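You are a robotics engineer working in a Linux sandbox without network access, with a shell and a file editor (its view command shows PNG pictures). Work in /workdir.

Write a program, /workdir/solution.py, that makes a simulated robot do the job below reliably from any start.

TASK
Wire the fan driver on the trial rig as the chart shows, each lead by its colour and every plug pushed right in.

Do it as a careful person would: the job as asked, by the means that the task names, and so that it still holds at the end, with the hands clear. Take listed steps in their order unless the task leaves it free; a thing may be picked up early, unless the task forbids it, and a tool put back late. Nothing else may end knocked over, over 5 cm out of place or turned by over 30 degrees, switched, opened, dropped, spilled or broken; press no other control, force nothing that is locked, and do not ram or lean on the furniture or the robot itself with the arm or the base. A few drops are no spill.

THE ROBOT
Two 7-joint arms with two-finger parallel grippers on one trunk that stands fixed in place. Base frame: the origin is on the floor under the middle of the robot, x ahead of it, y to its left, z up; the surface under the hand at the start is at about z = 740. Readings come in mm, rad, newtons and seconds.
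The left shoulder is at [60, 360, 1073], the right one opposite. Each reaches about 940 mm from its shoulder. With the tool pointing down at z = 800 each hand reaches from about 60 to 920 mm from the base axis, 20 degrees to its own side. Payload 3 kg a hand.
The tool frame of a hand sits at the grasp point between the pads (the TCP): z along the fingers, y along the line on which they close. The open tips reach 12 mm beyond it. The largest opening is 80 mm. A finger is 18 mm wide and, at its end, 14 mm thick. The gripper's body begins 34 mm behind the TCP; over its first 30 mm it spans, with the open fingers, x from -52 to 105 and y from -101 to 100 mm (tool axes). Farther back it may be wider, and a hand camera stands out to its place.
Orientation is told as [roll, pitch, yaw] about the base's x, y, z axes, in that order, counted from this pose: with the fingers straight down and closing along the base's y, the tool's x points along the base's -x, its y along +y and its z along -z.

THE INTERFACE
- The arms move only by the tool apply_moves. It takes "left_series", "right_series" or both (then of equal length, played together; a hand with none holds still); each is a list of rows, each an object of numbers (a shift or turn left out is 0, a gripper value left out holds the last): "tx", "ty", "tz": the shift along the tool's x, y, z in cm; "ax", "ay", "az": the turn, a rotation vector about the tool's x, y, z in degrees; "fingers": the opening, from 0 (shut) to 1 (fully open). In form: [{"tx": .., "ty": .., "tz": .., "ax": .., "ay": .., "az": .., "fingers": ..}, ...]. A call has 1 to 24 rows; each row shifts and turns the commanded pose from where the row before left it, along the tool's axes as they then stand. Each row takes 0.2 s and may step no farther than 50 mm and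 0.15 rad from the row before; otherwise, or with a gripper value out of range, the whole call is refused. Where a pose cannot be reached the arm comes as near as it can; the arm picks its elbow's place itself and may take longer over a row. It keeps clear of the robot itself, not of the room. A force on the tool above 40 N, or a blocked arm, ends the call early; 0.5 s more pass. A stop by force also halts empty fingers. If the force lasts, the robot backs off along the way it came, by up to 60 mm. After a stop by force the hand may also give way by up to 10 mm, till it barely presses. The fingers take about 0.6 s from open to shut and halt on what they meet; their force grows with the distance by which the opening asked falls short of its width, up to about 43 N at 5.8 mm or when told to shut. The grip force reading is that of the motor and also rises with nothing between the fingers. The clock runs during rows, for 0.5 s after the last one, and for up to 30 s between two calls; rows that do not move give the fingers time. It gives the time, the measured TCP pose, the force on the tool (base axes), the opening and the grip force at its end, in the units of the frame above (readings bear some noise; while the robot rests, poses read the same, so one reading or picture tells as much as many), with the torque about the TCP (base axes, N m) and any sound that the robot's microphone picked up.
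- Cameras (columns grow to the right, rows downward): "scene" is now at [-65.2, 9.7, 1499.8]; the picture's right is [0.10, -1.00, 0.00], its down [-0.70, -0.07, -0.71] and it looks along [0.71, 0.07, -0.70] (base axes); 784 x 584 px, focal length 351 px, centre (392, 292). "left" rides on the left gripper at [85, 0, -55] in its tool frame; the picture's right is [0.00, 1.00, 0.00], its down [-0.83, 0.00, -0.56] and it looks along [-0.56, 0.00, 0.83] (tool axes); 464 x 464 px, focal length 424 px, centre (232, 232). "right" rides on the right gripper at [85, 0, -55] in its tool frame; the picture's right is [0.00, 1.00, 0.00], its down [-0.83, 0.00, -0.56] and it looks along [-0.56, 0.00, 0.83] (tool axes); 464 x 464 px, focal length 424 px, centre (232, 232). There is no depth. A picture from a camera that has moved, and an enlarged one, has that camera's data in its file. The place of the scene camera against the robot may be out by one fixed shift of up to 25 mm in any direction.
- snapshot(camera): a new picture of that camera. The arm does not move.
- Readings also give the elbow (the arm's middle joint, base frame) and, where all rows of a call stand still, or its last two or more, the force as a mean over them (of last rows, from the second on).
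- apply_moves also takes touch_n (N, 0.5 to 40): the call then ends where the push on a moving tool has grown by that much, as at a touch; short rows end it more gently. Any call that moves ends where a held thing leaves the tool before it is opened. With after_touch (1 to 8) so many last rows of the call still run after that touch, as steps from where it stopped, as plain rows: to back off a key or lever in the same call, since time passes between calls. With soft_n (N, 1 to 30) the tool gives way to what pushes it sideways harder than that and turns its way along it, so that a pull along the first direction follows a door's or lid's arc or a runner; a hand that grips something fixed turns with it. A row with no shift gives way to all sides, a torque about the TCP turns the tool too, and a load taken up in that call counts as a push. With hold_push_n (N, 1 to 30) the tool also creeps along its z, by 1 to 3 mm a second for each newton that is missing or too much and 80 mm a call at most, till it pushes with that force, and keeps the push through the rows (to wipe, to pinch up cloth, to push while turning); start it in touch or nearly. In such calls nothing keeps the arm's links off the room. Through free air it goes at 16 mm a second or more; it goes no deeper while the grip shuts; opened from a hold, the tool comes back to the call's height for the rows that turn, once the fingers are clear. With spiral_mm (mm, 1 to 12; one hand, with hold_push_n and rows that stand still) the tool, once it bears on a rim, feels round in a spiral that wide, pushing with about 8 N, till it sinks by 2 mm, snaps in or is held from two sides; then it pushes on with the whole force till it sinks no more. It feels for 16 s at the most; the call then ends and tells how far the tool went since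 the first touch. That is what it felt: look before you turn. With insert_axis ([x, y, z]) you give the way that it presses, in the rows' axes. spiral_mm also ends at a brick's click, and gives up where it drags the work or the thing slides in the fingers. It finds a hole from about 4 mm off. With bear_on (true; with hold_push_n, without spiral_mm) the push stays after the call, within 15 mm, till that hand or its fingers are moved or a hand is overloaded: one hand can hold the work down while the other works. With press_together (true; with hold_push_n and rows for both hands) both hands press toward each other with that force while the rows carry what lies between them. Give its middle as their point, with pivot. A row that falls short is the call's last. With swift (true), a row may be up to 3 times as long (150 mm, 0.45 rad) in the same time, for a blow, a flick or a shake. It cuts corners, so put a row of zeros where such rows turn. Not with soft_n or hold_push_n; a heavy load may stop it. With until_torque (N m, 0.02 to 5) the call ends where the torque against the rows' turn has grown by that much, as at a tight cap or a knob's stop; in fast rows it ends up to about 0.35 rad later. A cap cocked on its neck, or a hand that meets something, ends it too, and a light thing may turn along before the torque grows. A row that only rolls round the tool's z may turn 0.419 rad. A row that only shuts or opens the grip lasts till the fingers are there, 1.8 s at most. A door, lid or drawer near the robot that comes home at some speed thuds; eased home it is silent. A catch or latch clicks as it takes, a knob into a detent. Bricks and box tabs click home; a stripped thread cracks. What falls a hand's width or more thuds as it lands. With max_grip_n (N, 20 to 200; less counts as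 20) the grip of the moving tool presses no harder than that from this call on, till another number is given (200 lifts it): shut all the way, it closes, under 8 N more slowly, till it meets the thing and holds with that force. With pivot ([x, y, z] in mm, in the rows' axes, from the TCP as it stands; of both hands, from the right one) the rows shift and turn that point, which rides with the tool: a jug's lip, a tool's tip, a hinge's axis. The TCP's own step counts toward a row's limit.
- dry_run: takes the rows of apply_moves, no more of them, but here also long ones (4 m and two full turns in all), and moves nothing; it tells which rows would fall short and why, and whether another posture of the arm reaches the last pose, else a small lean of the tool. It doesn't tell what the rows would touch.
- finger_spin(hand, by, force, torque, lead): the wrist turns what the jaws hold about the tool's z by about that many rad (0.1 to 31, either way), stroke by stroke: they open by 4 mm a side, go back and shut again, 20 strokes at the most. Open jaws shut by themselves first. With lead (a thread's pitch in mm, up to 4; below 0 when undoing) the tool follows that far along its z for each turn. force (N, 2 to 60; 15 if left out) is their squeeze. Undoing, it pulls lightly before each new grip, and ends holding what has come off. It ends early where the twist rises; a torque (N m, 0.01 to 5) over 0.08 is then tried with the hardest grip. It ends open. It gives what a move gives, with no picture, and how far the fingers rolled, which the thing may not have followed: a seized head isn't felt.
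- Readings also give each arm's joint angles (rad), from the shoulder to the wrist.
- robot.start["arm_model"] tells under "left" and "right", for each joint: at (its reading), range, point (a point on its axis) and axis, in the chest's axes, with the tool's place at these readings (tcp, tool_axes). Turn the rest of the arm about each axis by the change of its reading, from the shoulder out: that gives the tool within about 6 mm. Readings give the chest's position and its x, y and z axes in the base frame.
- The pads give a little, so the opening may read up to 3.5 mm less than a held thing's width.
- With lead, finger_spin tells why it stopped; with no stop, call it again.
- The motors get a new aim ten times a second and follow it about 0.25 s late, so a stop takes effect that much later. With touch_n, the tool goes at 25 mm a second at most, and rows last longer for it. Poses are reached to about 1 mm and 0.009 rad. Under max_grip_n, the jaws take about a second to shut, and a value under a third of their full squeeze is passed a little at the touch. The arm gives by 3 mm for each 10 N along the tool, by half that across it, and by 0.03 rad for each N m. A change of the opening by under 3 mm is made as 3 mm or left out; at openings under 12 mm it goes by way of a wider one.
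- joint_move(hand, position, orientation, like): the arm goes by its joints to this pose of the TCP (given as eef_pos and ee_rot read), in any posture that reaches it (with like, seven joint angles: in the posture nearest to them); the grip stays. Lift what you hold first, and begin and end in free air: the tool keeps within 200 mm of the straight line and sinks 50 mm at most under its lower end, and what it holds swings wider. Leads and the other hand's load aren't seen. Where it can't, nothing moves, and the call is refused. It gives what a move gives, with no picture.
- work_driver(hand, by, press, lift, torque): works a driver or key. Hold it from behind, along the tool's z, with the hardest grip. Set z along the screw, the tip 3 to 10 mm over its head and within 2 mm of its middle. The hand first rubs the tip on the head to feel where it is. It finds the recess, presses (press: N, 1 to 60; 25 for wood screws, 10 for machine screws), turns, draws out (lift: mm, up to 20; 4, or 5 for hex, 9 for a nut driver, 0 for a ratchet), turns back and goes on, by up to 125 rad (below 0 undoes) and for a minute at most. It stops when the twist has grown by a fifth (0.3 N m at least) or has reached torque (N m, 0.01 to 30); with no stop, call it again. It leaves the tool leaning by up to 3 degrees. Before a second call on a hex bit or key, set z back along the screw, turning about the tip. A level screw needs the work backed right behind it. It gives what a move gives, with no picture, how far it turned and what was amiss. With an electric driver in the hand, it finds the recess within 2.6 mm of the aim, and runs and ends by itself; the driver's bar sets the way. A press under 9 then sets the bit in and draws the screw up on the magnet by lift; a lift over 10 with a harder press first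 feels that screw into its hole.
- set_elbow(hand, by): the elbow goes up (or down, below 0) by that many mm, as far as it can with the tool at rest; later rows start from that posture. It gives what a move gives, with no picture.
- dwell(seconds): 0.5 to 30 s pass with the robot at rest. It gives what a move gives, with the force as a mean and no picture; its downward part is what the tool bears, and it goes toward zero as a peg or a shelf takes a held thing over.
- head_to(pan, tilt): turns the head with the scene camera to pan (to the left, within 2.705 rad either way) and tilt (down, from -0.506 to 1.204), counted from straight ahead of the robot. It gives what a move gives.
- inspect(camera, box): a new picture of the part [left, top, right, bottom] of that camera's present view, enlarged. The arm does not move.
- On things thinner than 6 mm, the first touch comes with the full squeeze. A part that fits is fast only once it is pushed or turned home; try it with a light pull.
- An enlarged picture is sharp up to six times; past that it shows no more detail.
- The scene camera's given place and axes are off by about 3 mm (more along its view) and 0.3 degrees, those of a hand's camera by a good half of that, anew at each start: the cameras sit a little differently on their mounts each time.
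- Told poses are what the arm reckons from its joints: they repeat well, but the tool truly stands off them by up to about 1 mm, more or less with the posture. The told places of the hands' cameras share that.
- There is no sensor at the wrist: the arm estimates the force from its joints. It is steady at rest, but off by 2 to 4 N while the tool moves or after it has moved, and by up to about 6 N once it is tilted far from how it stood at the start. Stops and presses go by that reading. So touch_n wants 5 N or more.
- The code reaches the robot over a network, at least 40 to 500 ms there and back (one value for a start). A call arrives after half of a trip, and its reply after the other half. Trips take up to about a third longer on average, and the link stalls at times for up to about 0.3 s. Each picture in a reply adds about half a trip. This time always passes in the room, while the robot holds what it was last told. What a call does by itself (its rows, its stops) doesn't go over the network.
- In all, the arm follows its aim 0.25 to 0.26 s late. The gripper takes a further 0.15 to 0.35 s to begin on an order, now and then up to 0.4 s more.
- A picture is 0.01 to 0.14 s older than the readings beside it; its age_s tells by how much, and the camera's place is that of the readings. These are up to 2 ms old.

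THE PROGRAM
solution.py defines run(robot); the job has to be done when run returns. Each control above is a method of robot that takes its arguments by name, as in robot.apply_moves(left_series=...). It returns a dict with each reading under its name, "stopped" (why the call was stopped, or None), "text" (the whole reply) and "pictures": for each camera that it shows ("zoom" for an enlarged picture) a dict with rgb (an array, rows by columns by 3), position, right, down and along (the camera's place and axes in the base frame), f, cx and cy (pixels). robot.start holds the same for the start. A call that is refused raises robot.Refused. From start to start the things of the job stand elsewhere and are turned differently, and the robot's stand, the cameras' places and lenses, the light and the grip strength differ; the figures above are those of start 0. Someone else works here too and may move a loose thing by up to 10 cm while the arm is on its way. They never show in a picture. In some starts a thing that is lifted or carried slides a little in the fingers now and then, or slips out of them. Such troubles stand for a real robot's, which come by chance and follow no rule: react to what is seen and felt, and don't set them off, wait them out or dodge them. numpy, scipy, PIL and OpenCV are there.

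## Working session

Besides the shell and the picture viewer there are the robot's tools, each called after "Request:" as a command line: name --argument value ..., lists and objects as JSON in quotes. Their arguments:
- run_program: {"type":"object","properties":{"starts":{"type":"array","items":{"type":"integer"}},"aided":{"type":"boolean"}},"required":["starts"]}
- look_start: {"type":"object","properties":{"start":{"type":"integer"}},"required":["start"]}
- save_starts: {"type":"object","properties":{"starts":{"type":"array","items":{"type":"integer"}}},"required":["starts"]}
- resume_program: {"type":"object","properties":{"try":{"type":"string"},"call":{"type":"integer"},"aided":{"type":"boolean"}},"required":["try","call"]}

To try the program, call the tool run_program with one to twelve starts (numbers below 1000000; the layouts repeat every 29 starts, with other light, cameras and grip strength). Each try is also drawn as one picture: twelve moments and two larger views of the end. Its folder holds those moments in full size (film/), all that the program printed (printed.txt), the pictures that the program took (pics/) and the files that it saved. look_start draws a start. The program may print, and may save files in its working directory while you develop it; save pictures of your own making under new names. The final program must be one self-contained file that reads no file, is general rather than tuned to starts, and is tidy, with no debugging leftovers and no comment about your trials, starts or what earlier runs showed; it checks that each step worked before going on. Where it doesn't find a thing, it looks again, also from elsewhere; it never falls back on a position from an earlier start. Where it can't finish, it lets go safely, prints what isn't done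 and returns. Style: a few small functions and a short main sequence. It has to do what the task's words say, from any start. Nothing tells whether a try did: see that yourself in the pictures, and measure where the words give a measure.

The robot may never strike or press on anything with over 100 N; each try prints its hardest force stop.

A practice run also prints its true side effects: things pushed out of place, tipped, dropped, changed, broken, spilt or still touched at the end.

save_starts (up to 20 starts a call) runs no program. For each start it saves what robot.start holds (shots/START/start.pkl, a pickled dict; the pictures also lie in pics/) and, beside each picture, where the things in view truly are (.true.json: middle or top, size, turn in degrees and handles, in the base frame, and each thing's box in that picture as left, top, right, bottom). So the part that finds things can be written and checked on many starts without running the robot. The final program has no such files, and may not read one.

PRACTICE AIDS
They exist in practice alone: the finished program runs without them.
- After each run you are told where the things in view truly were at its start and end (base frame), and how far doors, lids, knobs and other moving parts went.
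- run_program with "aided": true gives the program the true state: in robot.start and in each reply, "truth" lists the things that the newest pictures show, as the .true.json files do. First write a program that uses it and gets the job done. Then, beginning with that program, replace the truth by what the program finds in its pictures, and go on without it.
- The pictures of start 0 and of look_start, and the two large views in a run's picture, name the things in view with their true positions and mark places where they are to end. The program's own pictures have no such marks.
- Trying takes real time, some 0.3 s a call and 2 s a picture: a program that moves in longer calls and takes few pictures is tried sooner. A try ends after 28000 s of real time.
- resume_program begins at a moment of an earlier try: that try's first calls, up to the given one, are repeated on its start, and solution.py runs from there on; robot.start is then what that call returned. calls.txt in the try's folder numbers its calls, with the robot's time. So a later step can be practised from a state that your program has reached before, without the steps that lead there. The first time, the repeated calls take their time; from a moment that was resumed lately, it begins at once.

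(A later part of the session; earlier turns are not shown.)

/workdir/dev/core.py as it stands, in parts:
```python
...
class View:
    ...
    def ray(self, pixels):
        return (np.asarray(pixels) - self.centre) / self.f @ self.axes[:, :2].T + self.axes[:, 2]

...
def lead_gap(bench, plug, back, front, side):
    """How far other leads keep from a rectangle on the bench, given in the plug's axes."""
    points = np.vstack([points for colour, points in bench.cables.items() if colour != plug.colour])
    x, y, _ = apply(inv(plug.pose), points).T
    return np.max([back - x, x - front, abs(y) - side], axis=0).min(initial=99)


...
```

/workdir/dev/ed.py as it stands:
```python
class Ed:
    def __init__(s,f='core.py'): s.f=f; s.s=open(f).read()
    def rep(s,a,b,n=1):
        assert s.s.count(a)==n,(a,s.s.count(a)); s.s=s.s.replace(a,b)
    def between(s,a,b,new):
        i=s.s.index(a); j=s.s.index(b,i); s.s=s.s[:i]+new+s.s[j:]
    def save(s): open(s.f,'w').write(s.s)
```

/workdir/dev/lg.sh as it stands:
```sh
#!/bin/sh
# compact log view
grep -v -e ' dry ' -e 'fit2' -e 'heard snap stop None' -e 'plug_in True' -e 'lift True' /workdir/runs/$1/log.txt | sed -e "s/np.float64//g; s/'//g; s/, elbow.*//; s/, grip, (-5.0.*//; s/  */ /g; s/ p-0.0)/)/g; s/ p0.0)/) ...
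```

```bash
cd /workdir; sed -n 330,640p dev/core.py
```

```text
    boot = view.project(apply(plug_pose, [(x, y, 0) for x in (-17, -20, -23) for y in (-2, 2)]))
    contrast = sample(mask, outline - outward) - sample(mask, outline + outward)
    return contrast.mean() + 0.3 * sample(mask, boot).mean()


def fit_plug(seen, guess, free):
    """Fits the free ones of x, y, z, yaw and pitch to (view, map) pairs: the pose, its match."""
    def posed(values):
        change = np.zeros(5)
        change[list(free)] = values
        return pose(guess[:3, 3] + change[:3], *([yaw_of(guess), pitch_of(guess)] + 3 * change[3:]))

    def misfit(values):
        return -np.mean([match(view, mask, posed(values)) for view, mask in seen])

    values = np.zeros(len(free))
    for size in (2.5, 0.8):
        simplex = values + size * np.eye(len(free) + 1, len(free), -1)
        values = minimize(misfit, values, method='Nelder-Mead',
                          options=dict(initial_simplex=simplex, xatol=0.05, fatol=1e-3)).x
    return posed(values), -misfit(values)


def best_fit(seen, guesses, free):
    return max((fit_plug(seen, guess, free) for guess in guesses), key=lambda fit: fit[1])


def find_leads(flat):
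    """Loose plugs, the clearest first, and each lead's points in a picture of the bench top."""
    plugs, cables = [], {}
    pixels = np.dstack(np.meshgrid(*map(np.arange, flat.rgb.shape[1::-1])))
    x = flat.point(pixels)[..., 0]
    square = np.ones((int(34 * flat.scale) | 1,) * 2, np.uint8)
    for colour, mask in colour_masks(flat.rgb).items():
        wide = cv2.dilate(cv2.morphologyEx(mask.astype(np.uint8), cv2.MORPH_OPEN, square), square)
        mask = mask & (x < -2) & (x > BENCH_FRONT) & (wide == 0)
        cables[colour] = flat.point(pixels[mask][::3])
        mask = uncovered(mask.astype(np.uint8), flat)
        density, seen = blur(mask, 5 * flat.scale), [(flat, blur(mask, 0.6 * flat.scale))]
        for _ in range(4):
            _, peak, _, pixel = cv2.minMaxLoc(density)
            if peak < 0.55:
                break
            guesses = sorted((pose(flat.point(pixel), yaw) for yaw in range(0, 360, 20)),
                             key=lambda guess: -match(*seen[0], guess))
            opposite = guesses[0] @ pose([0, 0, 0], 180)
            found, score = best_fit(seen, (*guesses[:2], opposite), (0, 1, 3))
            if score > 0.65:
                plugs.append((score, Plug(colour, found)))
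            cv2.circle(density, pixel, int(25 * flat.scale), 0, -1)
    return [plug for _, plug in sorted(plugs, key=lambda found: -found[0])], cables


def seen_from_above(views, plug, scale):
    """The plug's surroundings with a map of the most vivid part of its colour there."""
    flat = flatten(views, plug.pose[:3, 3], FROM_ABOVE, (100, 100), scale)
    chroma = np.ptp(blur(flat.rgb, 0.7), axis=2) * (colour_maps(flat.rgb)[plug.colour] > 0)
    vivid = np.clip(chroma / max(np.percentile(chroma, 98.5), 30) / 0.3 - 1.1, 0, 1)
    return flat, blur(uncovered(vivid, flat), scale / 2)


def seen_in_hand(view, colour):
    """The view with its map of that colour, closed over the dark reflections on a barrel."""
    strength = colour_maps(view.rgb)[colour]
    closed = cv2.morphologyEx(strength, cv2.MORPH_CLOSE, np.ones((55, 1)))
    return view, blur(np.where(blur(view.rgb.min(2), 1.5) < 110, closed, strength), 2.5)


# ---------------------------------------------------------------- finding things

def lines_to_holes(view, socket, within):
    """Lines of sight to the two clearest holes near a socket that no lead hides in part."""
    flat = flatten([view], socket, FROM_FRONT, (2 * within + 20,) * 2, 4)
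    leads = blur(sum(colour_masks(flat.rgb).values()), 0.7 * flat.scale)
    ring = 5 * np.array([(0, np.cos(a), np.sin(a)) for a in np.arange(12) * np.pi / 6])
    return [(view.position, hole - view.position) for hole in find_holes(flat, 0.25)[:2]
            if sample(leads, flat.project(hole + ring)).max() < 0.5]


def sight_socket(robot, hand, socket, within, box=None):
    """Looks at a socket from both sides: its place and the last picture, or None."""
    earlier = []
    for count, side in enumerate((28, -28, 44, -44, 14, -14)):
        if not robot.move(hand, tool_pose([-46 - within, socket[1] + side, TRAVEL_Z]), step=30):
            return None
        view = robot.look(hand, box)
        lines = lines_to_holes(view, socket, within)
        for new, old in product(lines, earlier):
            place, miss = meet(*zip(new, old))
            if (miss < 0.7 and norm(new[0] - old[0]) > 25 and norm(place - socket) < within
                    and abs(place[2] - socket[2]) < within / 10 + count):
                return place, view
        earlier += lines
    return None


def locate_rig(robot):
    """Finds the rig with the scene camera, then exactly with the hands, and trues up the cameras."""
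    for pan, ahead in ((0, 860), (0.25, 860), (-0.25, 860), (0, 660), (0, 1000)):
        robot.frame = pose([ahead, 400 * pan, 0])
        robot.turn_head(pan, 0.85)
        flat = flatten(robot.bench_views(), (-140, 0, SOCKETS[0, 2]), FROM_ABOVE, (1260, 340), 1)
        rough = find_sockets(flat)
        if rough is None:
            continue
        rough, camera = apply(robot.frame, rough), apply(robot.frame, flat.position)
        along = np.polyfit(SOCKETS[:, 1], rough, 1)[0]
        yaw = np.degrees(np.arctan2(-along[0], along[1]))
        robot.frame = pose(rough.mean(0), yaw) @ pose(-SOCKETS.mean(0))
        offsets = []
        for hand, socket in (('left', SOCKETS[0]), ('right', SOCKETS[-1])):
            sighted = sight_socket(robot, hand, socket, 55)
            offsets += [sighted[0] - socket] if sighted else []
            robot.park(hand)
        if len(offsets) == 2 and norm((offsets[0] - offsets[1])[:2]) < 16:
            robot.frame = robot.frame @ pose(np.mean(offsets, 0) * [1, 1, 0])
            robot.shifts = {hand: offset * [0, 0, -1] for hand, offset in zip(PARK, offsets)}
            robot.shifts['scene'] = meet(apply(robot.frame, SOCKETS), rough - camera)[0] - camera
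            return True
    return False


def read_chart(robot):
    """The colour that each socket takes, from left to right, or None."""
    for y in (0, 120, -120):
        wiring = read_wiring(robot.zoom((180,), (y - 330, y + 330), (BENCH_Z + 70, BENCH_Z + 380)))
        if wiring:
            return wiring
    for hand, y in (('left', 60), ('right', -60)):
        robot.move(hand, tool_pose([-170, y, BENCH_Z + 330], tilt=40))
        wiring = read_wiring(robot.look(hand))
        robot.park(hand)
        if wiring:
            return wiring
    return None


def fitted_plugs(views, wiring):
    """The plugs that stand in their sockets, by socket number."""
    fitted = {}
    for k, colour in enumerate(wiring):
        home = seat(SOCKETS[k])
        found, score = fit_plug([seen_from_above(views, Plug(colour, home), 2)], home, (0, 1))
        if score > 0.75 and abs(found[1, 3] - home[1, 3]) < 3 and apart(found, home) < 10:
            fitted[k] = Plug(colour, found)
    return fitted


def looks_at_bench(robot):
    """Pictures of the bench: from the scene camera, then, as long as asked for, from the hands."""
    yield robot.bench_views()
    for hand, side in (('left', 1), ('right', -1)):
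        views = []
        for y in (480, 280, 80):
            robot.move(hand, tool_pose([-110, side * y, BENCH_Z + 280], tilt=-15))
            views.append([robot.look(hand)])
        robot.park(hand)
        yield from views


def survey(robot, wiring):
    """Where all plugs and leads are."""
    fitted, plugs, cables = {}, [], {}
    for views in looks_at_bench(robot):
        fitted = fitted_plugs(views, wiring) | fitted
        found, points = find_leads(flatten(views, (-150, 0, LYING_Z), FROM_ABOVE, (1260, 340), 1))
        for new in found:
            if all(apart(new.pose, old.pose) > 20 for old in plugs if old.colour == new.colour):
                plugs.append(new)
        cables = cables or points
        wanted = Counter(colour for k, colour in enumerate(wiring) if k not in fitted)
        loose = [p for colour in HUES for p in [p for p in plugs if p.colour == colour][:wanted[colour]]]
        if len(loose) + len(fitted) == len(wiring):
            break
    return Bench(loose, fitted, cables)


# ---------------------------------------------------------------- planning

def clearance(tool, opening, balls):
    """The least distance between the hand and obstacles given as rows of x, y, z, radius."""
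    half = opening / 2
    parts = np.array([[(-21, 0, -100), (21, 101, -34)],             # body
                      [(-52, 0, -80), (-20, 22, -41)],              # block
                      [(70, 0, -74), (106, 17, -44)],               # camera
                      [(-10, half, -34), (10, half + 24, -14)],     # knuckles
                      [(-9, half, -14), (9, half + 14, 12)]])       # finger ends
    local = apply(inv(tool), balls[:, :3])[:, None]
    local[..., 1] = abs(local[..., 1])
    outside = np.maximum(parts[:, 0] - local, local - parts[:, 1])
    distance = norm(np.maximum(outside, 0), axis=2) + np.minimum(outside.max(2), 0)
    return (distance.min(1) - balls[:, 3]).min(initial=99)


def rig_balls():
    """The rig's front, its top and the taller parts behind the front."""
    profile = [(0, z) for z in range(10, 74, 7)] + [(10, 73)] + [(20, z) for z in range(73, 120, 7)]
    return np.array([(x, y, BENCH_Z + z, 0) for x, z in profile for y in range(-360, 361, 8)], float)


def plug_balls(plugs):
    balls = np.array([(-20, 0, 0, 4), (-7, 0, 0, 8), (0, 0, 0, 8), (7, 0, 0, 8), (18, 0, 0, 3)], float)
    return np.vstack([balls[:0]] + [np.c_[apply(plug.pose, balls[:, :3]), balls[:, 3]] for plug in plugs])


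def hard_things(bench, plug):
    others = [other for other in (*bench.loose, *bench.fitted.values()) if other is not plug]
    return np.vstack([rig_balls(), plug_balls(others)])


def lead_gap(bench, plug, back, front, side):
    """How far other leads keep from a rectangle on the bench, given in the plug's axes."""
    points = np.vstack([points for colour, points in bench.cables.items() if colour != plug.colour])
    x, y, _ = apply(inv(plug.pose), points).T
    return np.max([back - x, x - front, abs(y) - side], axis=0).min(initial=99)


def finger_room(bench, plug):
    """How far other leads keep from the fingers' places and from running under the barrel."""
    return min(lead_gap(bench, plug, -16, 0, 24), 3 * lead_gap(bench, plug, -22, 12, 8))


def is_covered(bench, plug):
    return lead_gap(bench, plug, -24, 10, 2.5) < 0


def other_end(bench, plug):
    return next((other for other in (*bench.loose, *bench.fitted.values())
                 if other.colour == plug.colour and other is not plug), plug)


def socket_for(bench, plug, wiring):
    """A lead's left plug goes into its left socket."""
    free = [k for k, colour in enumerate(wiring) if colour == plug.colour and k not in bench.fitted]
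    return free[0] if plug.pose[1, 3] > other_end(bench, plug).pose[1, 3] else free[-1]


def hands_for(y):
    return ('left', 'right') if y > 0 else ('right', 'left')


def shortfall(plug):
    """How far a plug in its socket stands out from being home."""
    return -HALF_BARREL - plug.pose[0, 3]


def is_home(bench, socket):
    return socket in bench.fitted and shortfall(bench.fitted[socket]) < 1.7


def insertion(robot, kind, plug, socket):
    """The job of getting this plug home in the socket, if a hand can do it."""
    grip = BOOT_GRIP if kind == 'press' else SIDE_GRIP
    take, put = plug.pose @ grip.pose, seat(SOCKETS[socket]) @ grip.pose
    for hand in hands_for(apply(robot.frame @ plug.pose, [100, 0, 0])[1]):
        if robot.reaches(hand, raised(take), take, raised(put), pose([12, 0, 0]) @ put):
            return Job(kind, hand, plug, grip, socket)
    return None


def holds_on_lead(bench, plug):
    """Places where the plug's lead can be gripped, as if a plug lay there, the best first."""
    points, trail, holds = bench.cables[plug.colour], [apply(plug.pose, [-25, 0, 0])], []
    for reach in range(40, 400, 15):
        ring = points[abs(norm(points - plug.pose[:3, 3], axis=1) - reach) < 3]
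        if len(ring):
            nearest = ring[norm(ring - trail[-1], axis=1).argmin()]
            trail.append(ring[norm(ring - nearest, axis=1) < 7].mean(0))
    for before, place, after in zip(trail, trail[1:], trail[2:]):
        hold = Plug(plug.colour, pose(place, np.degrees(np.arctan2(*(before - after)[1::-1]))))
        holds.append((apart(hold.pose, plug.pose) - 20 * min(lead_gap(bench, hold, -12, 12, 30), 0), hold))
    return [hold for _, hold in sorted(holds, key=lambda hold: hold[0])]


def relocation(robot, bench, plug, attempt):
    """The job of getting this plug to a better place, if a hand can do it."""
    ways = [('draw', plug, grip) for grip in PIN_GRIPS if is_covered(bench, plug)]
    ways += [('move', plug, grip) for grip in TOP_GRIPS + END_GRIPS]
    if plug.pose[0, 3] > -100:
        drags = [('drag', hold, grip) for hold in holds_on_lead(bench, plug) for grip in LEAD_GRIPS]
        ways = drags + ways if attempt % 2 else ways + drags
    hard = hard_things(bench, plug)
    for kind, thing, grip in ways:
        take = thing.pose @ grip.pose
        if abs(yaw_of(take @ tool_pose([0, 0, 0], tilt=0))) < 115 and clearance(take, grip.opening, hard) > 2:
            for hand in hands_for(apply(robot.frame, take[:3, 3])[1]):
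                if robot.reaches(hand, raised(take), take):
                    return Job(kind, hand, thing, grip, None)
    return None


def choices_for(bench, plug, socket, tries):
    """What can be done with a loose plug, as pairs of cost and kind. Plugs too near the rig are
    moved first; inner ones go in before outer ones, and no lead is to come down on a plug."""
    take, far_end = plug.pose @ SIDE_GRIP.pose, other_end(bench, plug).pose
    inserts, moves, covered = tries[socket, 'insert'], tries[socket, 'move'], is_covered(bench, plug)
    if clearance(take, SIDE_GRIP.opening, rig_balls()) < 4:
        return [(200 * moves + 600 * covered - 3 * plug.pose[0, 3] - 1000, 'move')]
    pull = max(0, apart(seat(SOCKETS[socket]), far_end) - apart(plug.pose, far_end))
    cost = abs(plug.pose[1, 3]) + pull + 600 * covered
    if clearance(take, SIDE_GRIP.opening, hard_things(bench, plug)) < 2:
        return [(cost + 400 * moves + 200, 'move')]
    buries = any(abs(other.pose[1, 3] - SOCKETS[socket, 1]) < 75 and other.pose[0, 3] > -250
                 for other in bench.loose if other.colour != plug.colour)
    tangled = finger_room(bench, plug) < 1 or covered
    return [(cost + 300 * inserts + 400 * buries + 1100 * tangled, 'insert'),
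            (cost + 400 * moves - 200 * inserts + (200 if tangled else 800), 'move')]


def next_job(robot, bench, wiring, tries):
    """The cheapest job that a hand can do. A plug that is in, but not home, is pressed again, and if
```

```bash
cd /workdir; sed -n 640,1000p dev/core.py; cat dev/hooks.py; cat dev/build.sh
```

```text
    """The cheapest job that a hand can do. A plug that is in, but not home, is pressed again, and if
    that does not help, pulled and put in anew."""
    choices = []
    for socket, plug in bench.fitted.items():
        if not is_home(bench, socket) and tries[socket, 'press'] < 3:
            jammed = shortfall(plug) > 2.5 and tries[socket, 'press'] > tries[socket, 'pull']
            choices.append((-9000, 'pull' if jammed else 'press', plug, socket))
    for plug in bench.loose:
        socket = socket_for(bench, plug, wiring)
        choices += [(cost, kind, plug, socket) for cost, kind in choices_for(bench, plug, socket, tries)]
    for _, kind, plug, socket in sorted(choices, key=lambda choice: choice[0]):
        job = (relocation(robot, bench, plug, tries[socket, kind]) if kind == 'move'
               else insertion(robot, kind, plug, socket))
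        if job:
            tries[socket, kind] += 1
            return job
    return None


def free_spots(bench, plug):
    """Places to lay the plug down where it can be taken by its sides, the best first. A plug that
    points away from the rig is turned back further, since its lead will spring."""
    far_end, hard, spots = other_end(bench, plug).pose, hard_things(bench, plug), []
    yaw = np.clip(170 - abs(yaw_of(plug.pose)), 55, 85)
    for x, dy in product(np.arange(-128, BENCH_FRONT + 45, -12), np.arange(-150, 151, 15)):
        y = plug.pose[1, 3] + dy
        spot = pose([x, y, LYING_Z], yaw if y > far_end[1, 3] else -yaw)
        tail = apply(spot, [(-length, 0, 0) for length in range(40, 141, 20)])
        room = min(finger_room(bench, Plug(plug.colour, spot)) - 4,
                   norm(hard[:, None, :3] - tail, axis=2).min() - 20,
                   clearance(spot @ SIDE_GRIP.pose, SIDE_GRIP.opening, hard) - 10, 14)
        stretch = apart(spot, far_end) - apart(plug.pose, far_end)
        effort = 0.6 * apart(spot, plug.pose) + 1.5 * abs(yaw_of(inv(spot) @ plug.pose))
        cost = effort + 4 * max(stretch + 10, 0) + 0.7 * abs(stretch) - 10 * room + 300 * (abs(y) > 520)
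        spots.append((cost, spot))
    return [spot for _, spot in sorted(spots, key=lambda spot: spot[0])]


# ---------------------------------------------------------------- handling

def look_closely(robot, job):
    """Measures the plug, which its lead may tip onto its pin, from the hand that is to take it;
    None if it is no longer there."""
    hand, plug, grip = job.hand, job.plug, job.grip
    if not robot.move(hand, raised(plug.pose @ grip.pose), opening=grip.opening):
        return None
    if job.kind == 'drag':
        return plug.pose
    seen = [seen_from_above([robot.look(hand)], plug, 3)]
    fits = [fit_plug(seen, plug.pose @ pose([0, 0, pitch / 5], 0, pitch), (0, 1, 3))
            for pitch in ((0, 8, 16) if job.kind == 'insert' else (0,))]
    found, score = max(fits, key=lambda fit: fit[1] - 0.007 * pitch_of(fit[0]))
    return found if score > 0.65 and apart(found, plug.pose) < 15 else None


def take(robot, job, plug_pose):
    """Comes down on the plug and closes the hand; True if it holds the plug."""
    hand, grip, goal = job.hand, job.grip, plug_pose @ job.grip.pose
    if clearance(goal, grip.opening, rig_balls()) < -3:
        return False
    robot.move(hand, backed(goal, 55))
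    if robot.move(hand, goal, step=4, touch_n=8):
        robot.true_up(hand, goal)
    if apart(robot.tool(hand), goal) > 6:
        return False
    robot.fingers(hand, 0, max_grip_n=grip.force)
    return robot.holds(hand, grip)


def let_go(robot, job):
    """Opens the hand and draws it far back along the fingers, so that any lead slips off them. One
    that stays caught is given slack and tipped off."""
    hand = job.hand
    robot.fingers(hand, job.grip.opening)
    for pull in (12, 16, 24):
        robot.move(hand, backed(robot.tool(hand), 170), step=25, touch_n=pull)
        if not robot.reply['stopped']:
            break
        robot.move(hand, tool_pose([-70, robot.tool(hand)[1, 3], TRAVEL_Z], tilt=35), step=15)


def lift(robot, job):
    if job.kind == 'pull' and not robot.nudge(job.hand, [-25, 0, 0], step=2):
        return False
    clear = backed(robot.tool(job.hand), 40)
    return robot.move(job.hand, clear, raised(clear), step=15) and robot.holds(job.hand, job.grip)


def lay_down(robot, job, bench):
    """Carries the plug to a free spot, or back if a lead catches on the way, and sets it down."""
    hand, grip = job.hand, job.grip
    goals = (spot @ grip.pose for spot in free_spots(bench, job.plug)[:30])
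    goal = next((goal for goal in goals if robot.reaches(hand, raised(goal), goal)), None)
    if goal is None or not robot.move(hand, raised(goal), step=20, touch_n=12):
        goal = job.plug.pose @ grip.pose
    if robot.holds(hand, grip) and robot.move(hand, raised(goal), pose([0, 0, 20]) @ goal, step=20):
        robot.move(hand, pose([0, 0, 2]) @ goal, step=3, touch_n=8)


def slide(robot, job, bench):
    """Pulls a plug low over the bench: pin first from under a lead, or by its lead from the rig."""
    ahead, hard = job.plug.pose[:3, 0], hard_things(bench, job.plug)
    shift, height = (60 * ahead, 5) if job.kind == 'draw' else (-65 * (ahead + [1, 0, 0]), 22)
    start = goal = pose([0, 0, height]) @ robot.aim(job.hand)
    for share in np.linspace(0.1, 1, 10):
        further = pose(share * shift) @ start
        if clearance(further, 5, hard) < 2 or further[0, 3] < BENCH_FRONT + 35:
            break
        goal = further
    robot.move(job.hand, start, goal, step=5, touch_n=10)


def push(robot, hand, limit):
    """Pushes straight in, up to x = limit at most. A side load would jam the pin, so the hand gives
    way to it, and wiggles where the plug sticks. Tells whether the plug clicked, and whether it
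    gave way to a light push, as a pin does that has found its hole."""
    rest, force, clicked, stuck, light = robot.force(hand), np.zeros(3), False, 0, []
    while stuck < 10 and robot.tool(hand)[0, 3] < limit:
        shift = np.clip([(28 + force[0]) / 3.2, *0.25 * force[1:]], [-1, -1, -1], [3, 1, 1])
        shift[1:] *= force[0] < -7
        if force[0] < -23:
            shift[1:] += 1.5 * np.array([np.sin(2.4 * stuck), np.cos(2.4 * stuck)])
            stuck += 1
        if not robot.nudge(hand, shift):
            break
        force = robot.force(hand) - rest
        if clicked and force[0] < -17:
            break
        clicked = clicked or 'snap' in str(robot.reply.get('heard'))
        light += [robot.tool(hand)[0, 3]] if -19 < force[0] < -4 else []
    robot.nudge(hand, [robot.tool(hand)[0, 3] + 1 - robot.aim(hand)[0, 3], 0, 0], step=4)
    return clicked, np.ptp(light or [0]) > 1.5


def press(robot, hand, plug_pose):
    """Pushes on the back of the barrel of a plug that stands in its socket."""
    goal = plug_pose @ BOOT_GRIP.pose
    robot.fingers(hand, BOOT_GRIP.opening)
    if robot.move(hand, goal, step=5, touch_n=10):
        robot.true_up(hand, goal)
        robot.fingers(hand, np.mean(BOOT_GRIP.gap))
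        push(robot, hand, goal[0, 3] + 20)


def plug_in(robot, job):
    """Measures the socket and the plug in the hand, lines them up and pushes the plug home."""
    hand = job.hand
    for _ in range(2):
        sighted = sight_socket(robot, hand, SOCKETS[job.socket], 12, FINGER_BOX)
        if sighted is None or not robot.holds(hand, job.grip):
            return False
        place, view = sighted
        tool = robot.tool(hand)
        guesses = [tool @ inv(job.grip.pose) @ pose([0, 0, z], 0, pitch)
                   for z in (-2, 1) for pitch in (-8, 0, 8)]
        held, score = best_fit([seen_in_hand(view, job.plug.colour)], guesses, (1, 2, 4))
        goal = seat(place) @ inv(held) @ tool
        if score < 0.7 or abs(pitch_of(held)) > 12 or clearance(goal, 13, rig_balls()) < -2:
            return False
        robot.move(hand, pose([-26, 0, 0]) @ goal, step=15)
        for distance in (21, 16):
            robot.true_up(hand, pose([-distance, 0, 0]) @ goal)
        clicked, entered = push(robot, hand, goal[0, 3] + 4)
        if entered and not clicked:
            press(robot, hand, seat(np.array([place[0] - 4, robot.tool(hand)[1, 3], place[2]])))
        if entered or clicked:
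            return True
        robot.move(hand, pose([-35, 0, 0]) @ goal, step=10)
    return False


def do_job(robot, job, bench):
    found = look_closely(robot, job)
    if found is None:
        return
    if job.kind == 'press':
        robot.move(job.hand, backed(found @ job.grip.pose, 25))
        press(robot, job.hand, found)
    elif take(robot, job, found):
        if job.kind in ('draw', 'drag'):
            slide(robot, job, bench)
        elif lift(robot, job) and (job.kind == 'move' or not plug_in(robot, job)):
            lay_down(robot, job, bench)
    let_go(robot, job)


def run(robot):
    robot = Robot(robot)
    for hand in PARK:
        robot.park(hand)
    if not locate_rig(robot):
        print('Not done: the trial rig was not found.')
        return
    wiring = read_chart(robot)
    if wiring is None:
        print('Not done: the chart could not be read.')
        return
    tries = Counter()
    bench = survey(robot, wiring)
    while sum(tries.values()) < 40 and (job := next_job(robot, bench, wiring, tries)):
        do_job(robot, job, bench)
        robot.park(job.hand)
        bench = survey(robot, wiring)
    for k, colour in enumerate(wiring):
        if not is_home(bench, k):
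            print(f'Not done: the {colour} plug is not home in socket {k + 1} from the left.')


# ======== development hooks (not part of the final program)
import pickle as _pk, time as _tm, traceback as _tb
np.set_printoptions(precision=1, suppress=True, linewidth=220)
_S = dict(robot=None, log=[], pics=[], truth={}, calls=0)
def _L(*a):
    r = _S['robot']
    _S['log'].append('%6.1f c%-4d ' % (r.reply['clock'] if r else 0, _S['calls']) + ' '.join(str(x) for x in a))
def _P(m):
    if m is None: return 'None'
    return '(%.1f %.1f %.1f y%.0f p%.1f)' % (*m[:3, 3], yaw_of(m), np.degrees(-np.arcsin(m[2, 0])))
class _Spy:
    def __init__(s, r): s.r = r; s.start = r.start; s.Refused = r.Refused
    def __getattr__(s, n):
        def f(**k):
            out = getattr(s.r, n)(**k); _S['calls'] += 1
            if n == 'dry_run':
                if 'fall short' in out['text']: _L('   dry', list(k)[0], out['text'][:150].replace('\n', ' '))
            elif out.get('stopped') or out.get('heard'):
                _L('   !!', n, 'heard', out.get('heard'), 'stop', str(out.get('stopped'))[:140])
            if out.get('truth'): _S['truth'] = out['truth']
            return out
        return f
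def _wrap(name, after=None, before=None):
    f = globals()[name]
    def g(*a, **k):
        if before: before(*a, **k)
        out = f(*a, **k)
        if after: after(out, *a, **k)
        return out
    globals()[name] = g
_init = Robot.__init__
def _i(s, r): _init(s, r); _S['robot'] = s
Robot.__init__ = _i
_look = Robot.look
def _lk(s, camera, box=None):
    v = _look(s, camera, box)
    _S['pics'].append(dict(call=_S['calls'], camera=camera, box=box, view={k: x for k, x in v.__dict__.items() if k != 'rgb'}, tool={h: s.tool(h) for h in PARK},
                           tag=_S.get('tag'), frame=s.frame, truth=_S['truth']))
    return v
Robot.look = _lk
_move = Robot.move
def _mv(s, hand, *goals, **k):
    ok = _move(s, hand, *goals, **k)
    T = s.tool(hand); e = T[:3, 3] - goals[-1][:3, 3]
    a = np.degrees(Rotation.from_matrix(T[:3, :3].T @ goals[-1][:3, :3]).magnitude())
    if _S.get('push'): _S['push'].append('%.1f/%.0f,%.0f,%.0f' % (T[0, 3], *(s.force(hand) * [-1, 1, 1])) + ('*' if s.reply.get('heard') else ''))
    elif norm(e) > 2.5 or a > 2 or norm(s.force(hand)) > 7: _L('   off', hand, e, 'ang %.1f' % a, 'F', s.force(hand))
    return ok
Robot.move = _mv
def _true(colour, near):
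    r = _S['robot']; ps = [t for t in _S['truth'] if t['name'] == colour + ' plug']
    if not ps: return ''
    c = apply(inv(r.frame), [t['centre'] for t in ps]); k = norm(c - near[:3, 3], axis=1).argmin()
    return 'true %s t%s' % (c[k], ps[k]['tilt'])
def _G(j):
    if j.kind not in ('move', 'draw', 'drag'): return ' ' + j.kind
    for n in ('TOP', 'PIN', 'END', 'LEAD'):
        for k, g in enumerate(globals()[n + '_GRIPS']):
            if g is j.grip: return ' %s%d' % (n, k)
def _surv(b, robot, wiring):
    _S['pics'][-1]['bench'] = dict(loose=[tuple(p) for p in b.loose], fitted={k: tuple(p) for k, p in b.fitted.items()})
    _L('SURVEY', ' '.join('%s%s' % (p.colour[0], '(%.0f %.0f y%.0f)' % (*p.pose[:2, 3], yaw_of(p.pose))) for p in b.loose), '| in', ' '.join('%d:%.1f,%.1f' % (k, *(p.pose[:2, 3] - seat(SOCKETS[k])[:2, 3])) for k, p in b.fitted.items()))
_wrap('survey', _surv, lambda *a: _S.update(tag='survey'))
_wrap('locate_rig', lambda o, r: _L('RIG', o, _P(r.frame), 'shift', r.shifts['scene']), lambda *a: _S.update(tag='rig'))
_wrap('read_chart', lambda o, r: _L('CHART', o), lambda *a: _S.update(tag='chart'))
_wrap('next_job', lambda j, r, b, *a: _L('JOB', j and (j.hand, j.plug.colour, _P(j.plug.pose), 'socket', j.socket, _G(j), 'room %.0f' % finger_room(b, j.plug) + ' COVERED' * bool(is_covered(b, j.plug)))))
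_wrap('look_closely', lambda o, r, j: _L('  close', _P(o), _true(j.plug.colour, j.plug.pose)), lambda r, j: _S.update(tag='close ' + j.plug.colour))
_wrap('take', lambda o, r, j, p: _L('  take', o, 'gap', r.reply[j.hand + '_finger_gap'], 'z %.1f' % r.tool(j.hand)[2, 3]))
_wrap('lift', lambda o, r, j: _L('  lift', o, 'gap', r.reply[j.hand + '_finger_gap']))
_wrap('slide', lambda o, r, j, b: _L('  slid', r.tool(j.hand)[:3, 3], 'gap', r.reply[j.hand + '_finger_gap']))
_wrap('lay_down', lambda o, r, j, b: _L('  laid', _P(r.tool(j.hand) @ inv(j.grip.pose)), 'gap', r.reply[j.hand + '_finger_gap']))
_wrap('sight_socket', lambda o, r, h, s, *a: _L('  sight', o and o[0] - s))
_wrap('plug_in', lambda o, r, j: _L('  plug_in', o), lambda r, j: _S.update(tag='in ' + j.plug.colour, job=j))
def _fit(o, seen, guess, free):
    if len(seen) == 2: _L('  fit2', _P(o[0]), 'score %.2f' % o[1])
_wrap('fit_plug', _fit)
def _bf(o, seen, guesses, free):
    if tuple(free) == (1, 2, 4):
        j = _S['job']; _L('  held', _P(j.grip.pose @ inv(_S['robot'].tool(j.hand)) @ o[0]), 'score %.2f' % o[1], _true(j.plug.colour, o[0]), 'vs', o[0][:3, 3])
_wrap('best_fit', _bf)
def _pa(o, r, h, l):
    _L('  push', tuple(map(bool, o)), ' '.join(_S['push']), 'end', r.tool(h)[:3, 3]); _S['push'] = None
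_wrap('press', None, lambda *a: _L('  PRESS'))
_wrap('push', _pa, lambda r, h, l: _S.update(push=[str(r.tool(h)[:3, 3])]))
_run = run
def run(robot):
    t = _tm.time()
    try: _run(_Spy(robot))
    except Exception: _L(_tb.format_exc()); print(_tb.format_exc()[-600:])
    open('log.txt', 'w').write('\n'.join(_S['log']) + '\n')
    _pk.dump(_S['pics'], open('pics.pkl', 'wb'))
    n = lambda w: sum(w in l for l in _S['log'])
    print('jobs', n('JOB') - 1, 'laid', n('  laid'), 'takefail', n('take False'), 'press', n('PRESS'), 'noclick', n('push (False'), 'pins', n(' PIN'), 'drags', n(' LEAD'), 'pulls', n(' pull'), 'closefail', n('close None'), 'infail', n('plug_in False'), 'stops', sum('!!' in l and 'stop None' not in l for l in _S['log']), 'clock', round(_S['robot'].reply['clock']), 'real', round(_tm.time() - t))
cd /workdir; cat dev/core.py dev/hooks.py > solution.py; python3 -c "import solution"
```

```bash
cd /workdir; ls; ls -d tries/* 2>/dev/null | tail -30; cat dev/lj.sh
```

```text
dev
pics
runs
shots
solution.py
start0
#!/bin/sh
# jobs and troubles only
sh /workdir/dev/lg.sh $1 300 | sed -E 's/^ *[0-9.]+ //; s/apply_moves heard None stop stopped in//; s/the force on the tool changed by as much as was asked.*/touch/; s/the force on the tool passed its limit at ([0-9]+ N).*/LIMIT \1/; s/socket, None, //; s/socket, /s/; s/(push \(False, \w+\)).*/\1/' | awk -v a=${2:-0} -v b=${3:-9999} '{c=substr($1,2)+0} c>=a && c<=b' | grep -e JOB -e False -e None -e LIMIT -e laid -e slid -e thud -e Trace -e Error | sed -E 's/JOB \((l|r)[a-z]*, /\1 /; s/\.[0-9]( |\))/\1/g' | cut -c1-90
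```

```bash
cd /workdir; ls runs | tail -45 | tr '\n' ' '; cat > dev/st.py <<'E'
import glob,re,numpy as np
rows=[]
for f in sorted(glob.glob('/workdir/runs/*/log.txt')):
    n=f.split('/')[-2]
    if n[:3] not in ('021','023','024','029'): continue
    rig=False
    for l in open(f):
        if 'RIG' in l: rig=True
        m=re.search(r'sight \[(.*)\]',l)
        if m and rig: rows.append([float(v) for v in m.group(1).split()])
        if 'sight None' in l: print(n,l.strip())
r=np.array(rows);print(len(r));
np.set_printoptions(precision=1,suppress=True)
print(np.percentile(r,[0,0.5,2,10,50,90,98,99.5,100],axis=0))
print(r[(abs(r[:,0])>3.5)|(abs(r[:,2])>1.5)|(abs(r[:,1])>3.5)])
E
python3 dev/st.py
```

```text
021_start19 021_start20 021_start21 021_start22 022_start20 023_start0 023_start15 023_start2 023_start26 023_start27 023_start28 023_start3 023_start4 023_start5 023_start7 023_start8 023_start9 024_start30 024_start32 024_start34 024_start35 024_start40 024_start41 024_start42 024_start43 024_start45 024_start47 024_start52 024_start53 025_start30 026_start32 027_start32 028_start32 029_start30 029_start32 029_start37 029_start39 029_start41 029_start44 029_start46 029_start50 029_start51 029_start59 029_start63 029_start64 021_start10 486.4 c377    sight None
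024_start32 425.8 c294    sight None
024_start32 547.7 c379    sight None
024_start41 504.5 c368    sight None
024_start41 552.8 c409    sight None
029_start32 800.2 c463    sight None
029_start46 983.0 c557    sight None
340
[[-4.7 -2.7 -5.2]
 [-4.2 -2.6 -3.3]
 [-3.7 -2.  -1.7]
 [-2.2 -1.4 -0.7]
 [ 0.  -0.2 -0. ]
 [ 2.5  1.1  0.5]
 [ 4.4  2.   0.9]
 [ 6.2  2.4  1.9]
 [ 7.4  2.5  2. ]]
[[ 4.1 -1.  -0.6]
 [ 3.7 -0.5 -0.7]
 [-3.8  0.   1.3]
 [-3.7  0.3  0.8]
 [-4.2  0.5 -0.2]
 [ 4.5 -1.  -0.1]
 [ 3.6 -0.3  0.2]
 [ 4.3 -0.5 -0.2]
 [-3.8  0.9 -0.5]
 [-4.7  0.9  2. ]
 [ 3.9 -0.7  0. ]
 [ 3.3  1.6 -2.1]
 [ 6.8  2.4 -3. ]
 [ 5.5  2.5 -3.2]
 [ 3.3  2.1 -2. ]
 [ 1.6 -0.9 -2.3]
 [-4.   1.7 -0.2]
 [ 4.7 -2.1 -0.3]
 [ 6.  -1.9 -1.6]
 [ 3.6 -0.8 -3.4]
 [-4.  -0.4  0.4]
 [ 4.3 -0.1 -0.3]
 [ 7.4 -2.3 -5.2]
 [-4.3  0.7  0.2]
 [-3.6  1.1  0.6]
 [ 3.8 -1.6 -1. ]
 [ 4.4 -0.8 -0.7]
 [ 4.6 -0.4 -0.6]
 [ 3.7 -1.3 -0.9]
 [ 0.1  0.   2. ]
 [-0.  -0.3  1.9]]
```

```bash
cd /workdir/dev; cp core.py core_v5.py; python3 - <<'E'
from ed import Ed
e=Ed('core.py')
e.rep("3 * lead_gap(bench, plug, -22, 12, 8))","3 * lead_gap(bench, plug, -22, 12, 10))")
e.rep('''    """Looks at a socket from both sides: its place and the last picture, or None."""
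    earlier = []
''','''    """Looks at a socket from both sides: its place and the last picture, or None. The distance is
    the least sure part of a sighting, so it is corrected by the socket's known height."""
    earlier, play = [], within / 10
''')
e.rep('''            if (miss < 0.7 and norm(new[0] - old[0]) > 25 and norm(place - socket) < within
                    and abs(place[2] - socket[2]) < within / 10 + count):
                return place, view
''','''            high, ray = place[2] - socket[2], new[1] + old[1]
            if (miss < 0.7 and norm(new[0] - old[0]) > 25 and norm(place - socket) < within
                    and abs(high) < play + count):
                return place - ray / ray[2] * (high - np.clip(high, -play, play)), view
''')
e.save()
E
diff core_v5.py core.py; sh build.sh; python3 -m pyflakes core.py 2>&1 | head
```

```text
410,411c410,412
<     """Looks at a socket from both sides: its place and the last picture, or None."""
<     earlier = []
---
>     """Looks at a socket from both sides: its place and the last picture, or None. The distance is
>     the least sure part of a sighting, so it is corrected by the socket's known height."""
>     earlier, play = [], within / 10
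418a420
>             high, ray = place[2] - socket[2], new[1] + old[1]
420,421c422,423
<                     and abs(place[2] - socket[2]) < within / 10 + count):
<                 return place, view
---
>                     and abs(high) < play + count):
>                 return place - ray / ray[2] * (high - np.clip(high, -play, play)), view
549c551
<     return min(lead_gap(bench, plug, -16, 0, 24), 3 * lead_gap(bench, plug, -22, 12, 8))
---
>     return min(lead_gap(bench, plug, -16, 0, 24), 3 * lead_gap(bench, plug, -22, 12, 10))
python3.13: No module named pyflakes
```

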